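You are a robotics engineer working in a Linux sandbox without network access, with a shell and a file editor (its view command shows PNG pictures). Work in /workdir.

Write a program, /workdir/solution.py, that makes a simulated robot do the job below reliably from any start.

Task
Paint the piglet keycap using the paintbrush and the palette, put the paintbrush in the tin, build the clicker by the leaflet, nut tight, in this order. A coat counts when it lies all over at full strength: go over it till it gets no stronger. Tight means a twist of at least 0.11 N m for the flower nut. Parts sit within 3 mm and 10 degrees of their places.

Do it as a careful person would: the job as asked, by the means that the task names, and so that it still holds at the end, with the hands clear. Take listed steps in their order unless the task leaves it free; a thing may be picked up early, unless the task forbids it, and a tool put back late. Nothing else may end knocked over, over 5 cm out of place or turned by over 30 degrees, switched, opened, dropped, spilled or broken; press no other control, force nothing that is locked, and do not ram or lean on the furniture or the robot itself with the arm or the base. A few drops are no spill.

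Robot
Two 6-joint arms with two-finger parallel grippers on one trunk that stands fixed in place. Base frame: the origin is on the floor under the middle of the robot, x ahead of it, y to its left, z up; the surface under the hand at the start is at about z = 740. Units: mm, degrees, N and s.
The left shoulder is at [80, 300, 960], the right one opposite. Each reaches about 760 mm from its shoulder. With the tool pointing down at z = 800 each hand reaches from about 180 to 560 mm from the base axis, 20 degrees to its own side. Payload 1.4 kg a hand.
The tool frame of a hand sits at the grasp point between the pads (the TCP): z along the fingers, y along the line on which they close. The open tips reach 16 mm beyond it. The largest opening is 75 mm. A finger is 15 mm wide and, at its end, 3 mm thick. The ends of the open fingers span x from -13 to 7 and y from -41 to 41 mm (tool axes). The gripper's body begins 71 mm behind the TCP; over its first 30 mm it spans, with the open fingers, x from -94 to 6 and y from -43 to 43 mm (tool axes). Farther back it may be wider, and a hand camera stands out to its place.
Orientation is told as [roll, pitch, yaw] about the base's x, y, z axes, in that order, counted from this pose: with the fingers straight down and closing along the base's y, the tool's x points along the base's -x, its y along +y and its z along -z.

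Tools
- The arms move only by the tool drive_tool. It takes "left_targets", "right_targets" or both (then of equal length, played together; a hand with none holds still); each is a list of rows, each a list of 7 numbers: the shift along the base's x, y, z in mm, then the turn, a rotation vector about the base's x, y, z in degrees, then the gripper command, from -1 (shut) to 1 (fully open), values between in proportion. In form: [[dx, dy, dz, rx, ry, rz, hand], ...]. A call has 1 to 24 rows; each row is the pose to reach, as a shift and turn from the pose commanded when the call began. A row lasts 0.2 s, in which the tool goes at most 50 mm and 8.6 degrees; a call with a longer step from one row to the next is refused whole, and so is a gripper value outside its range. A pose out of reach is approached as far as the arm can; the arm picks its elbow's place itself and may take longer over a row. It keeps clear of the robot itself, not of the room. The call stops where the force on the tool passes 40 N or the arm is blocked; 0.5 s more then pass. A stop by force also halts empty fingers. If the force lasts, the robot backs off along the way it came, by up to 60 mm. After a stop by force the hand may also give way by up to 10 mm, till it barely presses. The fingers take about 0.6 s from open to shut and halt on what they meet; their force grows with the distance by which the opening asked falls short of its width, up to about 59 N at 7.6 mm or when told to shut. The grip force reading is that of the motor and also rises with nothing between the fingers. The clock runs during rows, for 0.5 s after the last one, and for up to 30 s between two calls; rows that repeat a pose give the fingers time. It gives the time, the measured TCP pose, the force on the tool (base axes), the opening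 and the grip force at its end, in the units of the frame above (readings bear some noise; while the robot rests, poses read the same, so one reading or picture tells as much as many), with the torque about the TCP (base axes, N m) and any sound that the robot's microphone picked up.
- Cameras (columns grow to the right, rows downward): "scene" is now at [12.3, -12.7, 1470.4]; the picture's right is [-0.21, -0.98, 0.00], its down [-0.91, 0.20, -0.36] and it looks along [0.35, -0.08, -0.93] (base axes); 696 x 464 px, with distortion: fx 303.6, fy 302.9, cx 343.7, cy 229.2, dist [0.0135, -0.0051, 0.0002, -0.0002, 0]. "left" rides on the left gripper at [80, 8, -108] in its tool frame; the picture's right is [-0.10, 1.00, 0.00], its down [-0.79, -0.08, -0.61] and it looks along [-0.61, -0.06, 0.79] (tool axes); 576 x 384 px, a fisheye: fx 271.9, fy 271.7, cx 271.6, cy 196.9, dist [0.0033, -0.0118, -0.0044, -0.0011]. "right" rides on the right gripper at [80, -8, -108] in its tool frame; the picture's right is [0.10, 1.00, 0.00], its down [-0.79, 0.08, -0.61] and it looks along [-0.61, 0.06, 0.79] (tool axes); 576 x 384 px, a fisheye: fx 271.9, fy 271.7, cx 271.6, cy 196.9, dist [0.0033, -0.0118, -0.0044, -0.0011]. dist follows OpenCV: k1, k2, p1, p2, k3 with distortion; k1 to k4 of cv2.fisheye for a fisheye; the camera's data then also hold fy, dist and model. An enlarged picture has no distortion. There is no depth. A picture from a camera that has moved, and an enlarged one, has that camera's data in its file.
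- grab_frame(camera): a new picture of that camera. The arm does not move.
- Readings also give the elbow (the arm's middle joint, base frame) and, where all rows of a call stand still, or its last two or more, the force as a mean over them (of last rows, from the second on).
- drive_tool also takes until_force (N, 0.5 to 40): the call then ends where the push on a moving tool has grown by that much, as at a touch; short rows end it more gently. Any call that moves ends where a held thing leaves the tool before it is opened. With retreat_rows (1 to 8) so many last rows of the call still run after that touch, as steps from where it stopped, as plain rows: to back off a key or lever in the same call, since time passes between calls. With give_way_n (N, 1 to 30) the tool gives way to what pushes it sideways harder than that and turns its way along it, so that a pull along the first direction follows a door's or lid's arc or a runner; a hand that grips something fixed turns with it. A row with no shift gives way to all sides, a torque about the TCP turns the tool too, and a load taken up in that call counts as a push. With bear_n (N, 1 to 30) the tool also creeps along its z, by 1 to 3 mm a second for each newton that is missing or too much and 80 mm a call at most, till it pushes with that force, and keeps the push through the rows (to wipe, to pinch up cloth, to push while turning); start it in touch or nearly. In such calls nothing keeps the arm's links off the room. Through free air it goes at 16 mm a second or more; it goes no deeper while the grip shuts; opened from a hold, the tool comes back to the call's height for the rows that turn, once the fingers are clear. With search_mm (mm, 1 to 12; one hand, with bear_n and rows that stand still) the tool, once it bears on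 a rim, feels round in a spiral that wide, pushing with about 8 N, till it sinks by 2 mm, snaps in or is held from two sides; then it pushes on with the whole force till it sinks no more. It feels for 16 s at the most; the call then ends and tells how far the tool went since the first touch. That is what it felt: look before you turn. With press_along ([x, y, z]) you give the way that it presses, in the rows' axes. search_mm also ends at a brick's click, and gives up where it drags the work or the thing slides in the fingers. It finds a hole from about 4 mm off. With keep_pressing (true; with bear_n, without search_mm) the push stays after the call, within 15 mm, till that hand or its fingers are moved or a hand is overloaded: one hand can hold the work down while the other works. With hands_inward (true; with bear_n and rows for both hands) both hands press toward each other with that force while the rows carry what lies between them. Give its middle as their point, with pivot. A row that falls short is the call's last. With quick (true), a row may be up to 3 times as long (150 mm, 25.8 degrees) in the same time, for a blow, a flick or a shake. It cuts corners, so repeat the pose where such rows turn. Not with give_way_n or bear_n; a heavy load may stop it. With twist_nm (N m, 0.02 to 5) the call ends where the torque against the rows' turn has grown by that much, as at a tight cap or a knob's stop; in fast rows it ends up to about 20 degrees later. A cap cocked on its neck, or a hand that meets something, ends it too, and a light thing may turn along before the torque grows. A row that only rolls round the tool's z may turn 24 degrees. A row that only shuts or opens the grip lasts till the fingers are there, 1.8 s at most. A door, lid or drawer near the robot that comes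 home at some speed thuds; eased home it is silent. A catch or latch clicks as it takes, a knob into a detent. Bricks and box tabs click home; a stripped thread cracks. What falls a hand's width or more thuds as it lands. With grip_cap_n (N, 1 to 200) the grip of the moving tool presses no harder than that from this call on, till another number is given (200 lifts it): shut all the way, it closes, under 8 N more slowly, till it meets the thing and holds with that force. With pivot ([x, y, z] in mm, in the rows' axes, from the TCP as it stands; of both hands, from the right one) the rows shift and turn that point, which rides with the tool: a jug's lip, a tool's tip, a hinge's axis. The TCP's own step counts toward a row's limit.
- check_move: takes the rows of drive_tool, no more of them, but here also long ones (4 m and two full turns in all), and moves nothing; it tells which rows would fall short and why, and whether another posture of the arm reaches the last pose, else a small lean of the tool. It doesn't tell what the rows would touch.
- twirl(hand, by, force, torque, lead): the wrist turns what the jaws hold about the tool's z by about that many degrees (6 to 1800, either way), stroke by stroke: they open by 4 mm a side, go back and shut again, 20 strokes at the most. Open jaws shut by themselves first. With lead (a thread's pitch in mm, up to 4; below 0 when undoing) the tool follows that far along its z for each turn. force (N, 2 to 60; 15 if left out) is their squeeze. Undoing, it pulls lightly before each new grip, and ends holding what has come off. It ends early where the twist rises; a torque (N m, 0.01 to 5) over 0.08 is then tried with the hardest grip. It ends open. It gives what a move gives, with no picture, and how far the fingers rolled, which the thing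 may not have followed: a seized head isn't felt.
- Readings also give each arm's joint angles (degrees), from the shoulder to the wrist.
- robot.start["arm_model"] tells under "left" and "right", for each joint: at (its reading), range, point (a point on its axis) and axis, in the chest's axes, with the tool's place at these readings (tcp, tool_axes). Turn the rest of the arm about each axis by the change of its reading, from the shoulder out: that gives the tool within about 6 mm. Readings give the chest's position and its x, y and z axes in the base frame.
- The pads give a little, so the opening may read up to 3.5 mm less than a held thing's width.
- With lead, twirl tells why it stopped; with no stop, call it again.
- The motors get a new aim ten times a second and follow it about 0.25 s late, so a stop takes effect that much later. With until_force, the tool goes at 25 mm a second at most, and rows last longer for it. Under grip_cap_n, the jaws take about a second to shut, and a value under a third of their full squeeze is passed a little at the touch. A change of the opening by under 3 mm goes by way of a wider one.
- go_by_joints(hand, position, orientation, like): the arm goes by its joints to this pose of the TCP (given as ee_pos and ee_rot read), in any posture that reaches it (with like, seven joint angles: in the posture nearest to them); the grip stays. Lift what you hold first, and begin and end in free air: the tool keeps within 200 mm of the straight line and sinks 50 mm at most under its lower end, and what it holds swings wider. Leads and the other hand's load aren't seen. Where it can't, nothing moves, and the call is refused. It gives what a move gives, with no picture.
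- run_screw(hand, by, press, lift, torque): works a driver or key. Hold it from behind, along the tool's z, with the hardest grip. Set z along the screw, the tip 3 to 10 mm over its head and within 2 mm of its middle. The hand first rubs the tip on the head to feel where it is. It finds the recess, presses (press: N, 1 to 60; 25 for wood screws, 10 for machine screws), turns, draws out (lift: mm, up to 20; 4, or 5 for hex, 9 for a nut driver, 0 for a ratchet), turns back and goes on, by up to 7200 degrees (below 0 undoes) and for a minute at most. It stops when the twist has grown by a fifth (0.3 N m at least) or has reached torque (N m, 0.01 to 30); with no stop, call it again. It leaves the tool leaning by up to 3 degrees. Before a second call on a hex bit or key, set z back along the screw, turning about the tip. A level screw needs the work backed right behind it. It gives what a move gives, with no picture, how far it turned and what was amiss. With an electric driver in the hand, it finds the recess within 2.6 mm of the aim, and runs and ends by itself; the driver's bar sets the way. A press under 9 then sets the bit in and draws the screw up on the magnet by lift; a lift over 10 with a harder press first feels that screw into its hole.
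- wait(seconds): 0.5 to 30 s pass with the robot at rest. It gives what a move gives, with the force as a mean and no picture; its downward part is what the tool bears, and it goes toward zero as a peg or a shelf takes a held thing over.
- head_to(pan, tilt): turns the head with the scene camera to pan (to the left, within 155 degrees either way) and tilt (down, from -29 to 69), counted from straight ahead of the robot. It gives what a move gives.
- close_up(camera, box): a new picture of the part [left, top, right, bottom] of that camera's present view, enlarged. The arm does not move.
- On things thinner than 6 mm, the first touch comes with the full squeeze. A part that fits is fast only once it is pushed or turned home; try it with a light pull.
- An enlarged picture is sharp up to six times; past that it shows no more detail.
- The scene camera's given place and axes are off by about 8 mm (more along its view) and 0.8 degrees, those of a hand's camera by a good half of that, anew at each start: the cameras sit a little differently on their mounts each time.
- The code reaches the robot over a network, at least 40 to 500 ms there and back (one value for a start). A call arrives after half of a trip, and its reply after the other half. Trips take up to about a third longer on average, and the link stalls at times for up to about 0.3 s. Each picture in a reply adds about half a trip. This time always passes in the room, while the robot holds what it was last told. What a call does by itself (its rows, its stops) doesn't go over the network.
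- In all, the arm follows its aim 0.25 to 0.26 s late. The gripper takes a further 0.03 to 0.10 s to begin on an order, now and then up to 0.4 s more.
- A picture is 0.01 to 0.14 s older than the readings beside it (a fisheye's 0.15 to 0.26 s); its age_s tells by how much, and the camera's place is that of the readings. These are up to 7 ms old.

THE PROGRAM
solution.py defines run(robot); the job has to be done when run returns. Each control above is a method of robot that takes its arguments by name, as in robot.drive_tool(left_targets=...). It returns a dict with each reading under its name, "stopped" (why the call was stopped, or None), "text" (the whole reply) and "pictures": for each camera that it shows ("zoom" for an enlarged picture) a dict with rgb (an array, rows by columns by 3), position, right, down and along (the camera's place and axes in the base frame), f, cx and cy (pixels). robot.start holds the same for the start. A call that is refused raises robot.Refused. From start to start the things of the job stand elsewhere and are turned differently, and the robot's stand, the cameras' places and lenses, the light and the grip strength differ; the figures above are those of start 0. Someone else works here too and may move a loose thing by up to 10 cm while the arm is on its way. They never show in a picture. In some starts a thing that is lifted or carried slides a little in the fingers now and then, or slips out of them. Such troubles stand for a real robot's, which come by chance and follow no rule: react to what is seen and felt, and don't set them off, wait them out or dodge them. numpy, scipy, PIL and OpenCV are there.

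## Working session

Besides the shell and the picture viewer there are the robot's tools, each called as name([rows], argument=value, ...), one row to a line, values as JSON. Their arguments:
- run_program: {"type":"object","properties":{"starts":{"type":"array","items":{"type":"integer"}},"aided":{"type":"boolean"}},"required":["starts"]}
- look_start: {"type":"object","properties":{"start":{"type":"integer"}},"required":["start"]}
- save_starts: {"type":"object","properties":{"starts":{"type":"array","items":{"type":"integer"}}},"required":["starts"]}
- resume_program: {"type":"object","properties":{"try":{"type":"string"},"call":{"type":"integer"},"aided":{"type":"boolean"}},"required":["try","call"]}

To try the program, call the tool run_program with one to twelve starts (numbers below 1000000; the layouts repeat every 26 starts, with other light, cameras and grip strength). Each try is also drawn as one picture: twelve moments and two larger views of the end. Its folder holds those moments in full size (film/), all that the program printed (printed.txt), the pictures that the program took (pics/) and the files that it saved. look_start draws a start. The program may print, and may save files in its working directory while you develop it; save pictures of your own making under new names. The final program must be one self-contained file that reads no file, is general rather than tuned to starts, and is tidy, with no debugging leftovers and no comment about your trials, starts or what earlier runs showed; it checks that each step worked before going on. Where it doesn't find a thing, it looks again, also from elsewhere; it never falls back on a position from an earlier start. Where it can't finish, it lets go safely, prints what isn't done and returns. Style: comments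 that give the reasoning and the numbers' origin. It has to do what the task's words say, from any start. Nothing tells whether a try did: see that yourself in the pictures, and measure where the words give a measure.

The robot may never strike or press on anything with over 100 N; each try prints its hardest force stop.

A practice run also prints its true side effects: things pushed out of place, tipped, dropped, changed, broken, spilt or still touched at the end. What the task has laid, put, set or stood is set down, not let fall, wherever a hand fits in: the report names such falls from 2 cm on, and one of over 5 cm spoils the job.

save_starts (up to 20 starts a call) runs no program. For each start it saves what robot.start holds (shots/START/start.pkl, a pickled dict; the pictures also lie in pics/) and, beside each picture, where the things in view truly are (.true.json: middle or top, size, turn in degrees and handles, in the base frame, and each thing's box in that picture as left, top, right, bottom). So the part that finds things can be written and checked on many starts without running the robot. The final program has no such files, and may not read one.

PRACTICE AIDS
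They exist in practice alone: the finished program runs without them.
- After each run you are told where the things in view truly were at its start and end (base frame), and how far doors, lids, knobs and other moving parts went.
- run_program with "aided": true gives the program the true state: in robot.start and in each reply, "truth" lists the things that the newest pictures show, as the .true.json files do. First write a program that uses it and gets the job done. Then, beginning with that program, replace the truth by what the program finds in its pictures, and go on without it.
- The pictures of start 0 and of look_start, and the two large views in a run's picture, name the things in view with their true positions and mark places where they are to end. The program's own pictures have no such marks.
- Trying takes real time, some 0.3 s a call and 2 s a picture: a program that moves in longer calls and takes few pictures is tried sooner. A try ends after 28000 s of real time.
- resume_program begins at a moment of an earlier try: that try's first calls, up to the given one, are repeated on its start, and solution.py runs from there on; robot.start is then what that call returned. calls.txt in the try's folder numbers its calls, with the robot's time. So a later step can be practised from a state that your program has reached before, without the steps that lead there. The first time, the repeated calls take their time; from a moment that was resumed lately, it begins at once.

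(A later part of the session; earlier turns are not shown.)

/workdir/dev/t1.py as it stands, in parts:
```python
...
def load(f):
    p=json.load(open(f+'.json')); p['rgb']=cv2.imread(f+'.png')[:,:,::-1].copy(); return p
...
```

```bash
cd /workdir && cat src/p4_senses.py
```

```text
# ---------------------------------------------------------------------------------------------
# Where everything is. The motors' readings and the cameras' mounts are off by some degrees and
# millimetres, so these errors are estimated together with the things' places from every look.
# ---------------------------------------------------------------------------------------------

class Estimate:
    """An iterated Kalman filter over named groups of numbers."""

    def __init__(self):
        self.slots, self.mean, self.covariance = {}, np.zeros(0), np.zeros((0, 0))

    def __getitem__(self, key):
        return self.mean[self.slots[key]]

    def start(self, key, value, spread):
        if key not in self.slots:
            self.slots[key] = len(self.mean) + np.arange(len(spread))
            self.mean = np.pad(self.mean, (0, len(spread)))
            self.covariance = np.pad(self.covariance, (0, len(spread)))
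        self.loosen(key, spread, keep=0.0)
        self.mean[self.slots[key]] = value

    def loosen(self, key, spread, keep=1.0):
        slots = self.slots[key]
        self.mean[slots] *= keep
        self.covariance[slots] *= keep
        self.covariance[:, slots] *= keep
        self.covariance[slots, slots] += np.square(spread)

    def slope(self, function, keys):
        value = function()
        slope = np.zeros((len(value), len(self.mean)))
        for slot in np.concatenate([self.slots[key] for key in keys]):
            self.mean[slot] += 0.01
            slope[:, slot] = (function() - value) / 0.01
            self.mean[slot] -= 0.01
        return value, slope

    def doubt(self, function, keys):
        """The function's value and its covariance."""
        value, slope = self.slope(function, keys)
        return value, slope @ self.covariance @ slope.T

    def update(self, miss, keys, noise):
        """Take in a measurement; miss() tells by how much the estimate disagrees with it."""
        before = self.mean.copy()
        for _ in range(3):
            value, slope = self.slope(miss, keys)
            spread = slope @ self.covariance
            gain = np.linalg.solve(spread @ slope.T + noise, spread).T
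            self.mean = before - gain @ (value + slope @ (before - self.mean))
        self.covariance = self.covariance - gain @ spread
        self.covariance = (self.covariance + self.covariance.T) / 2


SAG = np.array([0.12, 0.2, 0.2, 0.25, 0.2, 0.25])   # the joints' error that changes with posture
SAG_RANGE = 35.0                                    # degrees of travel over which it does so
TABLE_MIDDLE, TABLE_HALF = np.array([450.0, 0.0]), (340, 620)       # all that the arms can reach


class Senses:
    """The robot's readings and pictures, and what follows from them."""

    def __init__(self, robot):
        self.robot, self.reading = robot, robot.start
        self.kinds = dict(KINDS)
        self.lifts = {}         # the things that lie about, with their height over the table
        self.loads = {}         # hand: the thing in it and its pose in that hand's camera
        self.lenses = {eye: View(picture) for eye, picture in robot.start["pictures"].items()}
        self.mounts = {side: inv(self.read(side)) @ self.lenses[side].given for side in SIDE}
        self.scene_given = self.lenses["scene"].given
        self.last_posture = {}
        self.state = Estimate()
        self.state.start("scene", 0, (8, 8, 18, 0.8, 0.8, 0.8))
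        for side in SIDE:
            self.state.start((side, "offsets"), 0, np.full(6, 2.0))
            self.state.start((side, "sag"), 0, SAG)
            self.state.start((side, "mount"), 0, (3, 3, 8, 0.4, 0.4, 0.4))
            self.last_posture[side] = inverse(side, self.read(side))

    def call(self, control, **arguments):
        self.reading = getattr(self.robot, control)(**arguments)
        return self.reading

    def read(self, side):
        """The tool's pose by the motors."""
        roll, pitch, yaw = self.reading[side + "_ee_rot"]
        return at(*self.reading[side + "_ee_pos"]) @ rz(yaw) @ ry(pitch) @ rx(roll) @ DOWN

    def width(self, side):
        return self.reading[side + "_grip_width"]

    def joint_error(self, side):
        return self.state[side, "offsets"] + self.state[side, "sag"]

    def joints(self, side, read=None):
        return inverse(side, self.read(side) if read is None else read) + self.joint_error(side)

    def tool(self, side, read=None):
        """The tool's true pose."""
        return forward(side, self.joints(side, read))

    def mount(self, side):
        return self.mounts[side] @ to_pose(self.state[side, "mount"])

    def camera(self, eye, view=None):
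        """The camera's true pose, now or when it took `view`."""
        if eye == "scene":
            return self.scene_given @ to_pose(self.state["scene"])
        read = None if view is None else view.given @ inv(self.mounts[eye])
        return self.tool(eye, read) @ self.mount(eye)

    def errors(self, eye):
        return ["scene"] if eye == "scene" else [(eye, "offsets"), (eye, "sag"), (eye, "mount")]

    def place(self, name):
        return up(self.lifts[name]) @ on_table(*self.state[name])

    def note_place(self, name, pose, lift=0.0):
        """Start a thing's estimate anew, so loosely that the next look decides."""
        self.lifts[name] = lift
        self.state.start(name, (pose[0, 3], pose[1, 3], yaw_of(pose)), (40, 40, 20))

    def hold(self, side):
        """The held thing's pose in the tool's frame."""
        return self.mount(side) @ self.loads[side][1]

    def picture(self, eye, points=None, margin=8.0):
        """A picture enlarged on points in the camera's frame, or a whole one."""
        lens, saturation = self.lenses[eye], 1.0 if eye == "scene" else HAND_SATURATION
        if points is not None:
            pixels = lens.project(points)
            low, high = pixels.min(0), pixels.max(0)
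            aspect = np.array([1.5 if eye == "scene" else 1.0, 1.0])
            side = ((high - low + 2 * margin * lens.f / norm(points).min()) / aspect).max()
            size = aspect * max(side, lens.size[0] / 6 / aspect[0])     # sharp up to six times
            if size[1] < 0.7 * lens.size[1]:
                low = np.clip((low + high - size) / 2, 0, lens.size - size)
                reply = self.robot.close_up(camera=eye, box=[*map(float, np.r_[low, low + size])])
                return View(reply["pictures"]["zoom"], saturation)
        return View(self.robot.grab_frame(camera=eye)["pictures"][eye], saturation)

    def screens(self, eye, with_load=True):
        """The fingers and their load, which hide things from the hand's camera."""
        if eye == "scene":
            return []
        screens = [apply(inv(self.mount(eye)), solid) for solid in finger_solids(self.width(eye))]
        if with_load and eye in self.loads:
            name, pose = self.loads[eye]
            screens.append(apply(pose, self.kinds[name].shape.points()))
        return screens

    def find_fingers(self, side):
        """Fix the hand's camera to its open fingers."""
        shape, tips = fingers_shape(self.width(side)), (FINGER_FRONT, 0, FINGER[0][0])
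        guess = inv(self.mount(side))
        view = self.picture(side, apply(guess, shape.points()), 10)
        fit = max((Fit(view, shape, guess @ at(x, y, 0), (8, 8, 8, 0.3, 0.3, 0.3), 5)
                   for x in (-6, 0, 6) for y in (-5, 0, 5)), key=lambda fit: fit.share)
        self.log("fingers", side, fit.share, gap(inv(guess), inv(fit.pose)), fit=fit)  #D
        if fit.share < 0.55:
            return False
        self.state.update(lambda: apply(inv(self.mount(side)), tips) - apply(fit.pose, tips),
                          [(side, "mount")], np.diag([0.15, 0.3, 0.5]) ** 2)
        return True

    def allow_for_travel(self, eye):
        """What earlier looks told of the joints' sag fades as the arm moves away."""
        if eye != "scene":
            posture = inverse(eye, self.read(eye))
            keep = 0.98 * np.exp(-0.5 * (norm(posture - self.last_posture[eye]) / SAG_RANGE) ** 2)
            self.state.loosen((eye, "sag"), SAG * np.sqrt(1 - keep ** 2), keep)
            self.last_posture[eye] = posture

    def expect(self, eye, name):
        """A thing's pose in the camera's frame, and how far off that may be."""
        guess = inv(self.camera(eye)) @ self.place(name)
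        _, covariance = self.state.doubt(lambda: gap(self.camera(eye) @ guess, self.place(name)),
                                         self.errors(eye) + [name])
        return guess, np.sqrt(np.diag(covariance))

    def take_in(self, eye, name, fit):
        """Add a sighting to the estimate, unless the thing does not lie flat on the table."""
        keys, period = self.errors(eye) + [name], self.kinds[name].period
        seen = self.camera(eye, fit.view) @ fit.pose
        spin = (self.state[name][2] - yaw_of(seen)) / period
        pose = fit.pose @ rz(period * round(spin))
        noise = fit.covariance + np.diag([0.1, 0.1, 0.25, 0.15, 0.15, 0.1]) ** 2
        if name == "brush":
            noise[3, 3] += 100          # a round rod does not show its roll

        def miss():
            return gap(self.camera(eye, fit.view) @ pose, self.place(name))

        def surprise():
            value, covariance = self.state.doubt(miss, keys)
            return value @ np.linalg.solve(covariance + noise, value)

        self.log("see", eye, name, f"share {fit.share:.2f} seen {fit.seen:.2f} chi {surprise():.0f}", miss(), np.sqrt(np.diag(noise)), fit=fit, sight=(eye, name, pose, noise))  #D
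        if surprise() > 25:         # beyond chance for six numbers: the thing has been moved
            self.note_place(name, self.camera(eye, fit.view) @ pose, self.lifts[name])
            if surprise() > 60:
                return False
        self.state.update(miss, keys, noise)
        return True

    def look_at(self, eye, name):
        """Look at a thing where it is thought to be; whether it is there."""
        kind = self.kinds[name]
        self.allow_for_travel(eye)
        self.state.loosen(name, (0.4, 0.4, 0.3))
        guess, spread = self.expect(eye, name)
        reach = np.clip(2.5 * spread[:3].max(), 3, 6)
        view = self.picture(eye, apply(guess, kind.corners()), 6 + 2 * min(spread[:3].max(), 12))
        guess = inv(self.camera(eye, view)) @ self.place(name)
        fit = Fit(view, kind.shape, guess, 3 * spread + (2, 2, 1, 0.5, 0.5, 3), reach,
                  self.screens(eye))
        if fit.share >= 0.6 and fit.count >= 30:
            if name not in CAPS or read_face(view, fit.pose)[:2] == (name, 0):
                return self.take_in(eye, name, fit)
        self.log("not there", eye, name, fit.share, fit.count, spread, fit=fit)  #D
        return False

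    def look_for(self, eye, names, middle=TABLE_MIDDLE, half=TABLE_HALF, wide=None):
        """Search a part of the table for a thing, or for several caps; those not found."""
        missing, kind = list(names), self.kinds[names[0]]
        wide = wide or self.picture(eye)
        self.allow_for_travel(eye)
        for lift in kind.lifts:
            for place in search(wide, self.camera(eye, wide), kind, middle, half,
                                4 + 3 * len(names), lift):
                if any(self.covers(other, place) for other in self.lifts if other not in missing
                       and self.kinds[other].size.max() > 100 and missing != ["brush"]):
                    continue
                guess = inv(self.camera(eye)) @ place
                _, covariance = self.state.doubt(lambda: gap(self.camera(eye) @ guess, place),
                                                 self.errors(eye))
                spread = 2 * np.sqrt(np.diag(covariance)) + (15, 15, 2, 0.5, 0.5, 15)
                view = self.picture(eye, apply(guess, kind.corners()), 25)
                name, fit = identify(view, names[0], kind, guess, spread,
                                     8 if kind.size.max() > 100 else 5, self.screens(eye))
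                self.log("candidate", eye, names[0], name, place[:2, 3], f"{fit.share:.2f} {fit.count}", fit=fit)  #D
                if name in missing and fit.share >= 0.5 and fit.count >= 30:
                    self.note_place(name, self.camera(eye, view) @ fit.pose, lift)
                    if self.take_in(eye, name, fit):
                        missing.remove(name)
                if not missing:
                    return []
        return missing

    def covers(self, name, pose):
        """Whether a place lies within a thing's footprint, or behind the leaflet's foot."""
        x, y, _ = apply(inv(self.place(name)), pose[:3, 3])
        if name == "leaflet":
            return x > 0 and abs(y) < 230
        length, width, _ = self.kinds[name].size
        return abs(x) < length / 2 and abs(y) < width / 2
```

```bash
cd /workdir && cat src/p5_motion.py; cat dev/v.py; cat dev/sheet.py
```

```text
# ---------------------------------------------------------------------------------------------
# Moving the arms clear of things
# ---------------------------------------------------------------------------------------------

# The hand as balls (x, y, z, radius in the tool's frame): the gripper's round body, its motor and
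# the wrist about the roll axis, then the camera and its stalk.
HAND_BALLS = np.array(
    [(-44 + 34 * np.cos(a), 34 * np.sin(a), -78, 18) for a in np.radians(range(0, 360, 45))]
    + [(-44, 0, -118, 36), (-44, 0, -170, 42), (80, 0, -108, 24), (35, 0, -112, 14)])
# The plate that carries the shoulders (middle, half size), as the scene camera shows its edge.
PLATE = (at(0, 0, 860), np.array([155.0, 450.0, 45.0]))
OPEN, SHUT = 75.0, 0.0


def finger_balls(width):
    balls = []
    for z in (15.6, 9, 2, -6, -16, -28, -40, -53, -66):
        rear, thick = (np.interp(-z, [-row[0] for row in FINGER], [row[k] for row in FINGER])
                       for k in (1, 2))
        balls += [(x, way * (width + thick) / 2, z - min(thick / 2, 1.5), thick / 2)
                  for x in np.linspace(rear, FINGER_FRONT, 3) for way in (1, -1)]
    return np.array(balls)


def box_distances(box, balls):
    """How far each ball is from a box; below nil inside it."""
    pose, half = box
    beyond = np.abs((balls[:, :3] - pose[:3, 3]) @ pose[:3, :3]) - half
    return norm(np.maximum(beyond, 0)) + np.minimum(beyond.max(1), 0) - balls[:, 3]


def arm_balls(side, q, hand):
    """The forearm, the wrist and the balls `hand`, in the base frame."""
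    elbow, wrist, tool = arm_frames(side, q)
    links = np.vstack([np.linspace(elbow[:3, 3], wrist[:3, 3], 5), apply(wrist, (50, 0, -74))])
    return np.vstack([np.c_[links, np.full(6, 45)], np.c_[apply(tool, hand[:, :3]), hand[:, 3]]])


class Room:
    """What an arm must keep clear of, with a given opening and load."""

    def __init__(self, side, width, boxes, other_arm, load=None):
        self.side, self.boxes, self.other_arm = side, boxes, other_arm
        self.hand = np.vstack([HAND_BALLS, finger_balls(width)])
        if load is not None:
            self.hand = np.vstack([self.hand, np.c_[load, np.zeros(len(load))]])

    def clearance(self, q):
        balls = arm_balls(self.side, q, self.hand)
        least = min(box_distances(box, balls).min() for box in self.boxes)
        if self.other_arm is not None:
            apart = norm(balls[:, None, :3] - self.other_arm[:, :3])
            least = min(least, (apart - balls[:, 3:] - self.other_arm[:, 3]).min() - 15)
        return least

    def ease(self, *tools):
        """How well the arm can take up all these poses, in mm or degrees to spare."""
        postures = [inverse(self.side, tool) for tool in tools]
        least = min(joint_room(q) for q in postures) - 3        # the readings are off by this
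        if least < 0:
            return least
        return min(least, *(self.clearance(q) for q in postures))


class Arms(Senses):
    """Moves by the true poses that Senses gives."""

    def __init__(self, robot):
        super().__init__(robot)
        self.openings = {side: OPEN for side in SIDE}
        self.fixed_boxes = [PLATE]

    def box(self, name, pose=None):
        pose = self.place(name) if pose is None else pose
        if name == "leaflet":       # with 12 mm to spare, since it is light and tips easily
            lean = np.degrees(np.arctan(LEAFLET_LEAN))
            return pose @ ry(lean) @ at(50, 0, 148), np.array([62.0, 222.0, 160.0])
        size = self.kinds[name].size
        return pose @ up(size[2] / 2), size / 2

    def load_points(self, name, hold):
        """Points on the edges of a held thing's box, in the tool's frame."""
        length, width, height = self.kinds[name].size
        xs = np.linspace(-length / 2, length / 2, int(length / 20) + 2)
        return apply(hold, list(itertools.product(xs, (-width / 2, width / 2), (0, height))))

    def room(self, side, width=None, ignore=(), load=None, alone=False, table=False):
        """load: a thing and its pose in the tool's frame. alone: the other arm will make way."""
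        boxes = self.fixed_boxes + [self.box(name) for name in self.lifts if name not in ignore]
        if table:
            boxes.append((up(TABLE_Z - 500), np.array([2000.0, 2000.0, 500.0])))
        other = other_side(side)
        other_arm = None if alone else arm_balls(other, self.joints(other), np.vstack(
            [HAND_BALLS, finger_balls(self.width(other))[::5]]))
        return Room(side, self.width(side) if width is None else width, boxes, other_arm,
                    None if load is None else self.load_points(*load))

    def drive(self, side, shifts, **options):
        """Play rows; a stop that was not asked for is trouble."""
        grip = 2 * self.openings[side] / OPEN - 1
        rows = [[*map(float, shift), float(grip)] for shift in shifts]
        stopped = self.call("drive_tool", **{side + "_targets": rows}, **options)["stopped"]
        if side in self.loads and self.width(side) < self.held_width(side) - 4:
            self.lose(side)
        if stopped and not options:
            raise Trouble(f"the {side} arm was stopped: {stopped}")
        return stopped

    def held_width(self, side):
        return self.grip_widths[side]

    def lose(self, side):
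        name, _ = self.loads[side]
        self.note_place(name, self.camera(side) @ self.loads.pop(side)[1])
        self.lost.add(name)
        raise Trouble(f"the {name} slipped out of the {side} hand")

    def open_to(self, side, width):
        if width != self.openings[side]:
            self.openings[side] = min(width, OPEN)
            self.drive(side, np.zeros((2, 6)))

    def shift_to(self, side, tool):
        """The row that brings the tool to a true pose."""
        aim = forward(side, inverse(side, tool) - self.joint_error(side))
        return shift_between(self.read(side), aim)

    def shift(self, side, shift, step=20.0, rest=2, **options):
        """Go in a straight line, `step` mm a row, and rest for the arm to catch up."""
        count = int(np.clip(max(norm(shift[:3]) / step, norm(shift[3:]) / 6) + 1, 1, 24 - rest))
        shares = np.minimum(np.arange(1, count + rest + 1) / count, 1)
        return self.drive(side, shares[:, None] * shift, **options)

    def move(self, side, tool, step=20.0, **options):
        return self.shift(side, self.shift_to(side, tool), step, **options)

    def settle(self, side, tool, within=1.0, degrees=0.6, tries=5):
        """Correct until the readings agree. The joints stick and slip by a millimetre or so,
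        so small corrections are made only in part."""
        for _ in range(tries):
            shift = self.shift_to(side, tool)
            if norm(shift[:3]) < within and norm(shift[3:]) < degrees:
                return True
            self.shift(side, shift * (1.0 if norm(shift[:3]) > 2.5 else 0.7), 8.0)
        return False

    def route(self, side, goal, room):
        """Postures from here to the goal: as low as leaves 15 mm, drawn in if need be."""
        start, best = self.tool(side), None
        ends = [inverse(side, start), inverse(side, goal)]
        for inward, rise in itertools.product((0, 70, 150), (0, 15, 30, 50, 80, 130)):
            height = min(start[2, 3], goal[2, 3]) + rise
            corners = []
            for end, q in zip((start, goal), ends):
                back = apply(rz(q[0]), (-inward, 0, max(0, height - end[2, 3])))
                corners.append(inverse(side, at(*back) @ end))
            if min(map(joint_room, corners)) < min(0, *map(joint_room, ends)):
                continue
            legs = [self.leg(side, a, b) for a, b in
                    zip([ends[0], *corners], [*corners, ends[1]])]
            # The first and last legs need be no freer than their ends are.
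            wanted = [min(15, room.clearance(ends[0]) - 1), 15, min(15, room.clearance(ends[1]) - 1)]
            spare = min(room.clearance(q) - need for leg, need in zip(legs, wanted)
                        for q in np.linspace(leg[0], leg[-1], 2 * len(leg)))
            if best is None or spare > best[0]:
                best = spare, legs
            if spare >= 0:
                break
        self.log("route", side, inward, rise, best and best[0])  #D
        if best is None or best[0] < -9:
            raise Trouble(f"the {side} arm has no free way")
        # Each leg begins with its corner once more, so that the trailing arm does not cut it.
        return [q for leg in best[1] if np.abs(leg[0] - leg[-1]).max() > 0.01 for q in leg]

    @staticmethod
    def leg(side, start, end):
        """Even steps in the joints, within a row's 50 mm and 8.6 degrees."""
        tools = [forward(side, q) for q in np.linspace(start, end, 9)]
        steps = np.array([shift_between(a, b) for a, b in zip(tools, tools[1:])])
        count = int(8 * max(norm(steps[:, :3]).max() / 35, norm(steps[:, 3:]).max() / 7)) + 1
        return np.linspace(start, end, count + 1)

    def travel(self, side, goal, ignore=()):
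        load = (self.loads[side][0], self.hold(side)) if side in self.loads else None
        postures = self.route(side, goal, self.room(side, None, ignore, load, table=True))
        aims = [forward(side, q - self.joint_error(side)) for q in postures + postures[-1:]]
        start = self.read(side)
        for first in range(1, len(aims), 22):
            rows = aims[first:first + 22]
            self.drive(side, [shift_between(start, aim) for aim in rows])
            start = rows[-1]

    def park(self, side):
        """Swung out to its side, where it hides nothing and leaves the other arm free."""
        goal = at(290, 530 * SIDE[side], 930) @ rz(45 * SIDE[side]) @ DOWN
        if norm(self.shift_to(side, goal)[:3]) > 40:
            self.travel(side, goal)


def other_side(side):
    return "left" if side == "right" else "right"

import sys,glob,pickle,time,os
sys.path.insert(0,'/workdir/dev')
from sheet import sheet
for f in sorted(glob.glob('/workdir/src/p*.py')): exec(compile(open(f).read(),f,'exec'))
np.set_printoptions(precision=2,suppress=True,linewidth=200)
TN={'base':'clicker base','cover':'clicker cover','nut':'flower nut','brush':'paintbrush','tin':'tin','palette':'palette','leaflet':'leaflet',**{a:a+' keycap' for a in CAPS}}
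def tpose(truth,n):
    t=truth[TN[n]]; T=on_table(*t['centre'][:2],t['yaw']+(90 if n in('brush','leaflet') else 0))
    return T@at(-96,0,0) if n=='leaflet' else T
def draw(fit,sc=1):
    v=fit.view; im=cv2.resize(np.clip(v.rgb,0,255).astype(np.uint8)[:,:,::-1],None,fx=sc,fy=sc,interpolation=cv2.INTER_CUBIC)
    if hasattr(fit,'debug'):
        P,E,m=fit.debug
        for u,r in zip(v.project(apply(fit.pose,P)),m):
            cv2.circle(im,(int(((u[0]+.5)*sc-.5)*16),int(((u[1]+.5)*sc-.5)*16)),14,(0,255,0) if abs(r)<1 else (255,0,255),-1,cv2.LINE_AA,4)
    return im
def fitdims(V,mk,d,free,spread,its=5,reach=1.0):
    d=dict(d)
    for it in range(its):
        A=np.eye(len(free))*.3;B=np.zeros(len(free)); sh=mk(d); alt=[mk({**d,k:d[k]+.02}) for k in free]; out=[]
        for v in V:
            f=Fit(v[0],sh,v[1],spread,reach,v[2] if len(v)>2 else ()); out.append(f)
            if not hasattr(f,'debug'): continue
            v[1]=f.pose; P,E,m=f.debug; allp=sh.points(); idx=[np.abs(allp-p).sum(1).argmin() for p in P]
            dr=sh.directions[np.array(idx)//12]; u=v[0].project(apply(f.pose,P)); al=unit(v[0].project(apply(f.pose,P+.05*dr))-u); n=np.c_[-al[:,1],al[:,0]]
            r,J=f.misses(P,n,E); K=np.array([(f.misses(a.points()[idx],n,E)[0]-r)/.02 if len(a.points())==len(allp) else 0*r for a in alt]).T
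            s=max(.3,1.5*np.median(abs(r))); w=1/(s*s+r*r)*min(1,30/len(r))
            JJ=J.T@(J*w[:,None])+np.diag(1/np.square(spread)); JK=J.T@(K*w[:,None])
            A+=K.T@(K*w[:,None])-JK.T@np.linalg.solve(JJ,JK); B+=K.T@(w*r)-JK.T@np.linalg.solve(JJ,J.T@(w*r))
        for k,x in zip(free,-np.linalg.solve(A,B)): d[k]+=float(np.clip(x,-1.5,1.5))
    print({k:round(v,2) for k,v in d.items()},np.round([f.share for f in out],2)); return d,out
import pickle,sys,cv2,numpy as np
def sheet(ims,out,cols=4,w=384,tags=None):
    o=[]
    for i,im in enumerate(ims):
        s=w/im.shape[1]; im=cv2.resize(im,None,fx=s,fy=s,interpolation=cv2.INTER_AREA if s<1 else cv2.INTER_CUBIC)
        o.append(im)
    h=max(i.shape[0] for i in o); res=[]
    for i,im in enumerate(o):
        c=np.zeros((h,w,3),np.uint8); c[:im.shape[0],:im.shape[1]]=im[:h,:w]
        if tags: cv2.putText(c,str(tags[i]),(3,14),0,0.45,(0,255,255),1)
        res.append(c)
    while len(res)%cols: res.append(res[0]*0)
    cv2.imwrite(out,np.vstack([np.hstack(res[i:i+cols]) for i in range(0,len(res),cols)]))
if __name__=='__main__':
    S=pickle.load(open(sys.argv[1]+'/shots.pkl','rb')); idx=list(eval(sys.argv[2],{'S':S,'n':len(S)}))
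    sheet([S[i]['rgb'][:,:,::-1] for i in idx],'view/a.png',int(sys.argv[3]),int(sys.argv[4]),[f"{i} {S[i]['tag']}" for i in idx])
```

```bash
cd /workdir && cat dev/lib.py; cat dev/e5.py; ls runs; ls runs/012*; cat start0/pics/000_scene.json | head -c 1500; python3 -c "
import json
print(json.dumps(json.load(open('shots/20/pics/000_scene.true.json')))[:3500])"; ls shots/20 shots/20/pics
```

```text
import numpy as np, cv2, pickle, time
from scipy.spatial.transform import Rotation as Rot
R0=np.diag([-1.,1,-1])
def rotv(v): return Rot.from_rotvec(np.radians(v)).as_matrix()
def vec(R): return np.degrees(Rot.from_matrix(R).as_rotvec())
def rpy(a): return Rot.from_euler('xyz',a,degrees=True).as_matrix()@R0
def pose(R,p):
    T=np.eye(4);T[:3,:3]=R;T[:3,3]=p;return T
def inv(T): return pose(T[:3,:3].T,-T[:3,:3].T@T[:3,3])
def campose(p):
    R=np.array([p['right'],p['down'],p['along']],float).T
    u,_,v=np.linalg.svd(R); return pose(u@v,p['position'])
def proj(p,X):
    X=np.asarray(X,float); m=p.get('model'); f=p['f']; fy=p.get('fy',f)
    x,y=X[...,0]/X[...,2],X[...,1]/X[...,2]
    if m=='fisheye':
        r=np.hypot(X[...,0],X[...,1])+1e-9; t=np.arctan2(r,X[...,2]); k=p['dist']; t2=t*t
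        s=t*(1+t2*(k[0]+t2*(k[1]+t2*(k[2]+t2*k[3]))))/r; x,y=X[...,0]*s,X[...,1]*s
    elif m=='radial':
        k=p['dist']; r2=x*x+y*y; s=1+r2*(k[0]+r2*(k[1]+r2*k[4]))
        x,y=x*s+2*k[2]*x*y+k[3]*(r2+2*x*x),y*s+k[2]*(r2+2*y*y)+2*k[3]*x*y
    return np.stack([f*x+p['cx']-.5,fy*y+p['cy']-.5],-1)
def tf(T,X): return np.asarray(X,float)@T[:3,:3].T+T[:3,3]
class Dev:
    def __init__(s,robot):
        s.robot=robot; s.r=robot.start; s.log=[]; s.out=open('log.txt','w'); s.shots=[]
        s.grip={'left':1.,'right':1.}; s.truth={}; s.note(robot.start)
    def note(s,r):
        for t in r.get('truth',[]) or []:
            if 'centre' in t: s.truth[t['name']]=t
    def p(s,*a): print(*a,file=s.out,flush=True)
    def call(s,name,**k):
        r=getattr(s.robot,name)(**k); s.note(r)
        if 'clock' in r: s.r=r
        s.log.append((name,k,{a:b for a,b in r.items() if a!='pictures'}))
        return r
    def T(s,h): return pose(rpy(s.r[h+'_ee_rot']),s.r[h+'_ee_pos'])
    def shift(s,h,d,hold=0,step=30,astep=7,**k):
        d=np.array(d,float)
        n=int(max(1,np.ceil(max(np.linalg.norm(d[:3])/step,np.linalg.norm(d[3:])/astep))))
        if n+hold>24:
            s.shift(h,d/2,0,step,astep,**k); return s.shift(h,d/2,hold,step,astep,**k)
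        rows=[list(d*(i+1)/n)+[s.grip[h]] for i in range(n)]+[list(d)+[s.grip[h]]]*hold
        return s.call('drive_tool',**{h+'_targets':[[float(x) for x in r] for r in rows]},**k)
    def goto(s,h,T,it=1,hold=1,**k):
        for i in range(it):
            C=s.T(h); r=s.shift(h,np.r_[T[:3,3]-C[:3,3],vec(T[:3,:3]@C[:3,:3].T)],hold,**k)
        return r
    def width(s,h,w,**k):
        s.grip[h]=float(np.clip(w/37.5-1,-1,1)); return s.shift(h,[0]*6,**k)
    def shot(s,cam,tag,box=None):
        r=s.call('close_up',camera=cam,box=[float(b) for b in box]) if box is not None else s.call('grab_frame',camera=cam)
        p=dict(list(r['pictures'].values())[0]); p['tag']=tag; p['cam']=cam; p['box']=box
        p['read']={a:b for a,b in s.r.items() if a not in('pictures','text')}; p['truth']=dict(s.truth)
        s.shots.append(p); return p
    def save(s):
        pickle.dump(s.log,open('log.pkl','wb')); pickle.dump(s.shots,open('shots.pkl','wb'))
    def st(s,h):
        r=s.r; return f"t{r['clock']} p{r[h+'_ee_pos']} r{r[h+'_ee_rot']} F{r[h+'_force']} w{r[h+'_grip_width']} ff{r[h+'_finger_force']} {r['stopped']}"
SIDE={'left':1.,'right':-1.}
def rx(a): a=np.radians(a);c,s=np.cos(a),np.sin(a);return np.array([[1,0,0],[0,c,-s],[0,s,c]])
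def ry(a): a=np.radians(a);c,s=np.cos(a),np.sin(a);return np.array([[c,0,s],[0,1,0],[-s,0,c]])
def rz(a): a=np.radians(a);c,s=np.cos(a),np.sin(a);return np.array([[c,-s,0],[s,c,0],[0,0,1]])
UP,FORE,BEND,DROP,TCPW=264.,252.24,13.76,74.3,np.array([44.,0,166.])
def canon(h,j): s=SIDE[h]; return np.array([-s*j[0],j[1],j[3],j[4],s*(j[5]-90),s*j[6]])
def fk(h,q):
    A=rz(q[0]); ez=np.array([0,0,1.]); P=np.array([60,300*SIDE[h],960.])+A@[20,0,0]
    P=P+A@ry(q[1])@ez*UP+A@ry(q[1]+q[2]-BEND)@ez*FORE; B=A@ry(q[1]+q[2]+q[3]-180); P=P-B@ez*DROP
    R=B@rx(q[4])@rz(q[5])@R0; return pose(R,P+R@TCPW)
def ik(h,T):
    R=T[:3,:3]; W=T[:3,3]-R@TCPW-[60,300*SIDE[h],960]; q1=np.degrees(np.arctan2(W[1],W[0]))
    M=rz(-q1)@R@R0; p=np.degrees(np.arctan2(M[0,2],M[2,2])); q5=np.degrees(np.arcsin(-M[1,2])); q6=np.degrees(np.arctan2(M[1,0],M[1,1]))
    r=np.hypot(W[0],W[1])-20+DROP*np.sin(np.radians(p)); z=W[2]+DROP*np.cos(np.radians(p)); D=np.hypot(r,z)
    c=(D*D-UP**2-FORE**2)/(2*UP*FORE)
    if abs(c)>1: return None
    e=np.arccos(c); q2=np.degrees(np.arctan2(r,z)-np.arctan2(FORE*np.sin(e),UP+FORE*np.cos(e))); q3=np.degrees(e)+BEND
    return np.array([q1,q2,q3,p+180-q2-q3,q5,q6])
def okq(q,m=3): return q is not None and abs(q[3])<88-m and abs(q[4])<88-m and abs(q[5])<118-m and q[2]>30 and q[2]<175-m
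CAL25={'left':np.array([-0.19,0.69,0.42,-1.3,0.14,-1.95]),'right':np.array([0.14,1.24,-0.41,0.95,-2.02,0.79])}
def true25(d,h): return fk(h,ik(h,d.T(h))+CAL25[h])
def go25(d,h,G,it=1,hold=2,**k):
    q0=ik(h,d.T(h)); q1=ik(h,G)-CAL25[h]; m=int(np.ceil(abs(q1-q0).max()/30))
    for i in range(m-1): d.goto(h,fk(h,q0+(q1-q0)*(i+1)/m),hold=0)
    return d.goto(h,fk(h,q1),it,hold,**k)
def zoom(d,cam,X,half,tag):
    p=d.shot(cam,tag+' f'); u=proj(p,tf(inv(campose(p)),X)); return d.shot(cam,tag,[max(0,u[0]-half),max(0,u[1]-half),u[0]+half,u[1]+half])
def run(robot):
    d=Dev(robot)
    try: body(d)
    finally: d.save()
def both(d,G):
    for it in range(1):
        D={h:np.r_[G[h][:3,3]-d.T(h)[:3,3],vec(G[h][:3,:3]@d.T(h)[:3,:3].T)] for h in G}
        d.call('drive_tool',**{h+'_targets':[[float(x) for x in D[h]*min(1,(i+1)/10)]+[d.grip[h]] for i in range(12)] for h in G})
def body(d):
    both(d,{h:pose(rz(45*s)@R0,[60+230,s*530,930]) for h,s in SIDE.items()})
    d.call('head_to',pan=0,tilt=62)
    p=d.shot('scene','full'); C=inv(campose(p))
    for n,t in list(d.truth.items()):
        if 'stem' in n or n in('leaflet','brush rest') or 'size' not in t: continue
        u=proj(p,tf(C,t['centre'])); w=max(58,max(t['size'])*.33); 
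        d.shot('scene',n,[max(0,u[0]-w),max(0,u[1]-w/1.5),u[0]+w,u[1]+w/1.5])
    for w in (70,30):
        g=w/37.5-1; d.grip={'left':g,'right':g}; d.call('drive_tool',left_targets=[[0,0,0,0,0,0,g]]*4,right_targets=[[0,0,0,0,0,0,g]]*4)
        for h in SIDE:
            d.shot(h,f'fing{w}',[272-110,190-110,272+110,190+110])
003_start3
004_start3
005_start20
006_start14
006_start25
007_start25
008_start25
009_start25
010_start52
010_start55
010_start58
010_start61
010_start62
010_start65
010_start67
010_start73
010_start75
010_start76
011_start25
012_start25
calls.txt
film
film.png
log.pkl
log.txt
pics
printed.txt
shots.pkl
solution.py
{"position": [12.3, -12.7, 1470.4], "right": [-0.2134, -0.977, 0.0], "down": [-0.9106, 0.1989, -0.3624], "along": [0.354, -0.0773, -0.932], "f": 303.6, "cx": 343.7, "cy": 229.2, "fy": 302.9, "dist": [0.0135, -0.0051, 0.0002, -0.0002, 0], "model": "radial", "age_s": 0.039}{"time_s": 0.0, "things": [{"name": "paintbrush", "centre": [361.0, -269.0, 762.0], "size": [9.0, 9.0, 200.0], "yaw": 8.0, "tilt": 90, "foot_top_z": [757.0, 768.0], "box": [389, 259, 460, 277]}, {"name": "piglet keycap", "centre": [291.0, 107.0, 747.0], "size": [29.0, 29.0, 14.0], "yaw": -67.0, "tilt": 0, "foot_top_z": [740.0, 754.0], "box": [273, 304, 288, 320]}, {"name": "palette", "centre": [474.0, -334.0, 745.0], "size": [126.0, 72.0, 10.0], "yaw": 89.0, "tilt": 0, "foot_top_z": [740.0, 750.0], "box": [411, 220, 460, 246]}, {"name": "tin", "top": [282.0, -215.0, 744.0], "size": [242.0, 62.0], "yaw": -89.0}, {"name": "clicker base", "centre": [345.0, -36.0, 759.0], "size": [215.0, 48.0, 38.0], "yaw": 3.0, "tilt": 0, "foot_top_z": [740.0, 778.0], "box": [322, 247, 353, 329]}, {"name": "clicker cover", "centre": [533.0, 313.0, 744.0], "size": [211.0, 44.0, 9.0], "yaw": 174.0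, "tilt": 0, "foot_top_z": [740.0, 749.0], "box": [190, 207, 223, 272]}, {"name": "flower nut", "centre": [249.0, 247.0, 747.0], "size": [27.0, 27.0, 14.0], "yaw": 143.0, "tilt": 0, "foot_top_z": [740.0, 754.0], "box": [213, 330, 227, 343]}, {"name": "hen keycap", "centre": [432.0, 190.0, 747.0], "size": [29.0, 29.0, 14.0], "yaw": 154.0, "tilt": 0, "foot_top_z": [740.0, 754.0], "box": [242, 258, 256, 271]}, {"name": "cow keycap", "centre": [382.0, 50.0, 747.0], "size": [29.0, 29.0, 14.0], "yaw": -87.0, "tilt": 0, "foot_top_z": [740.0, 754.0], "box": [296, 269, 309, 282]}, {"name": "panda keycap", "centre": [408.0, 135.0, 747.0], "size": [29.0, 29.0, 14.0], "yaw": -72.0, "tilt": 0, "foot_top_z": [740.0, 754.0], "box": [263, 263, 277, 277]}, {"name": "brush rest", "centre": [362.0, -274.0, 752.0], "size": [110.0, 40.0, 24.0], "yaw": -82.0, "tilt": 0, "foot_top_z": [740.0, 764.0], "box": [402, 256, 447, 282]}, {"name": "tin", "centre": [282.0, -215.0, 749.0], "size": [250.0, 70.0, 18.0], "yaw": -89.0, "tilt": 0, "foot_top_z": [740.0, 758.0], "box": [359, 281, 464, 321]}, {"name": "fourth switch stem", "centre": [381.0, -34.0, 774.0], "moves": "slides", "axis": [0.0, 0.0, -1.0], "now": -0.0, "shut_open": [0.0, 3.0]}, {"name": "third switch stem", "centre": [343.0, -36.0, 774.0], "moves": "slides", "axis": [0.0, 0.0, -1.0], "now": -0.0, "shut_open": [0.0, 3.0]}, {"name": "second switch stem", "centre": [305.0, -38.0, 774.0], "moves": "slides", "axis": [0.0, 0.0, -1.0], "now": -0.0, "shut_open": [0.0, 3.0]}, {"name": "first switch stem", "centre": [267.0, -40.0, 774.0], "moves": "slides", "axis": [0.0, 0.0, -1.0], "now": -0.0, "shut_open": [0.0, 3.0]}]}
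shots/20:
pics
start.pkl

shots/20/pics:
000_left.json
000_left.png
000_left.true.json
000_right.json
000_right.png
000_right.true.json
000_scene.json
000_scene.png
000_scene.true.json
```

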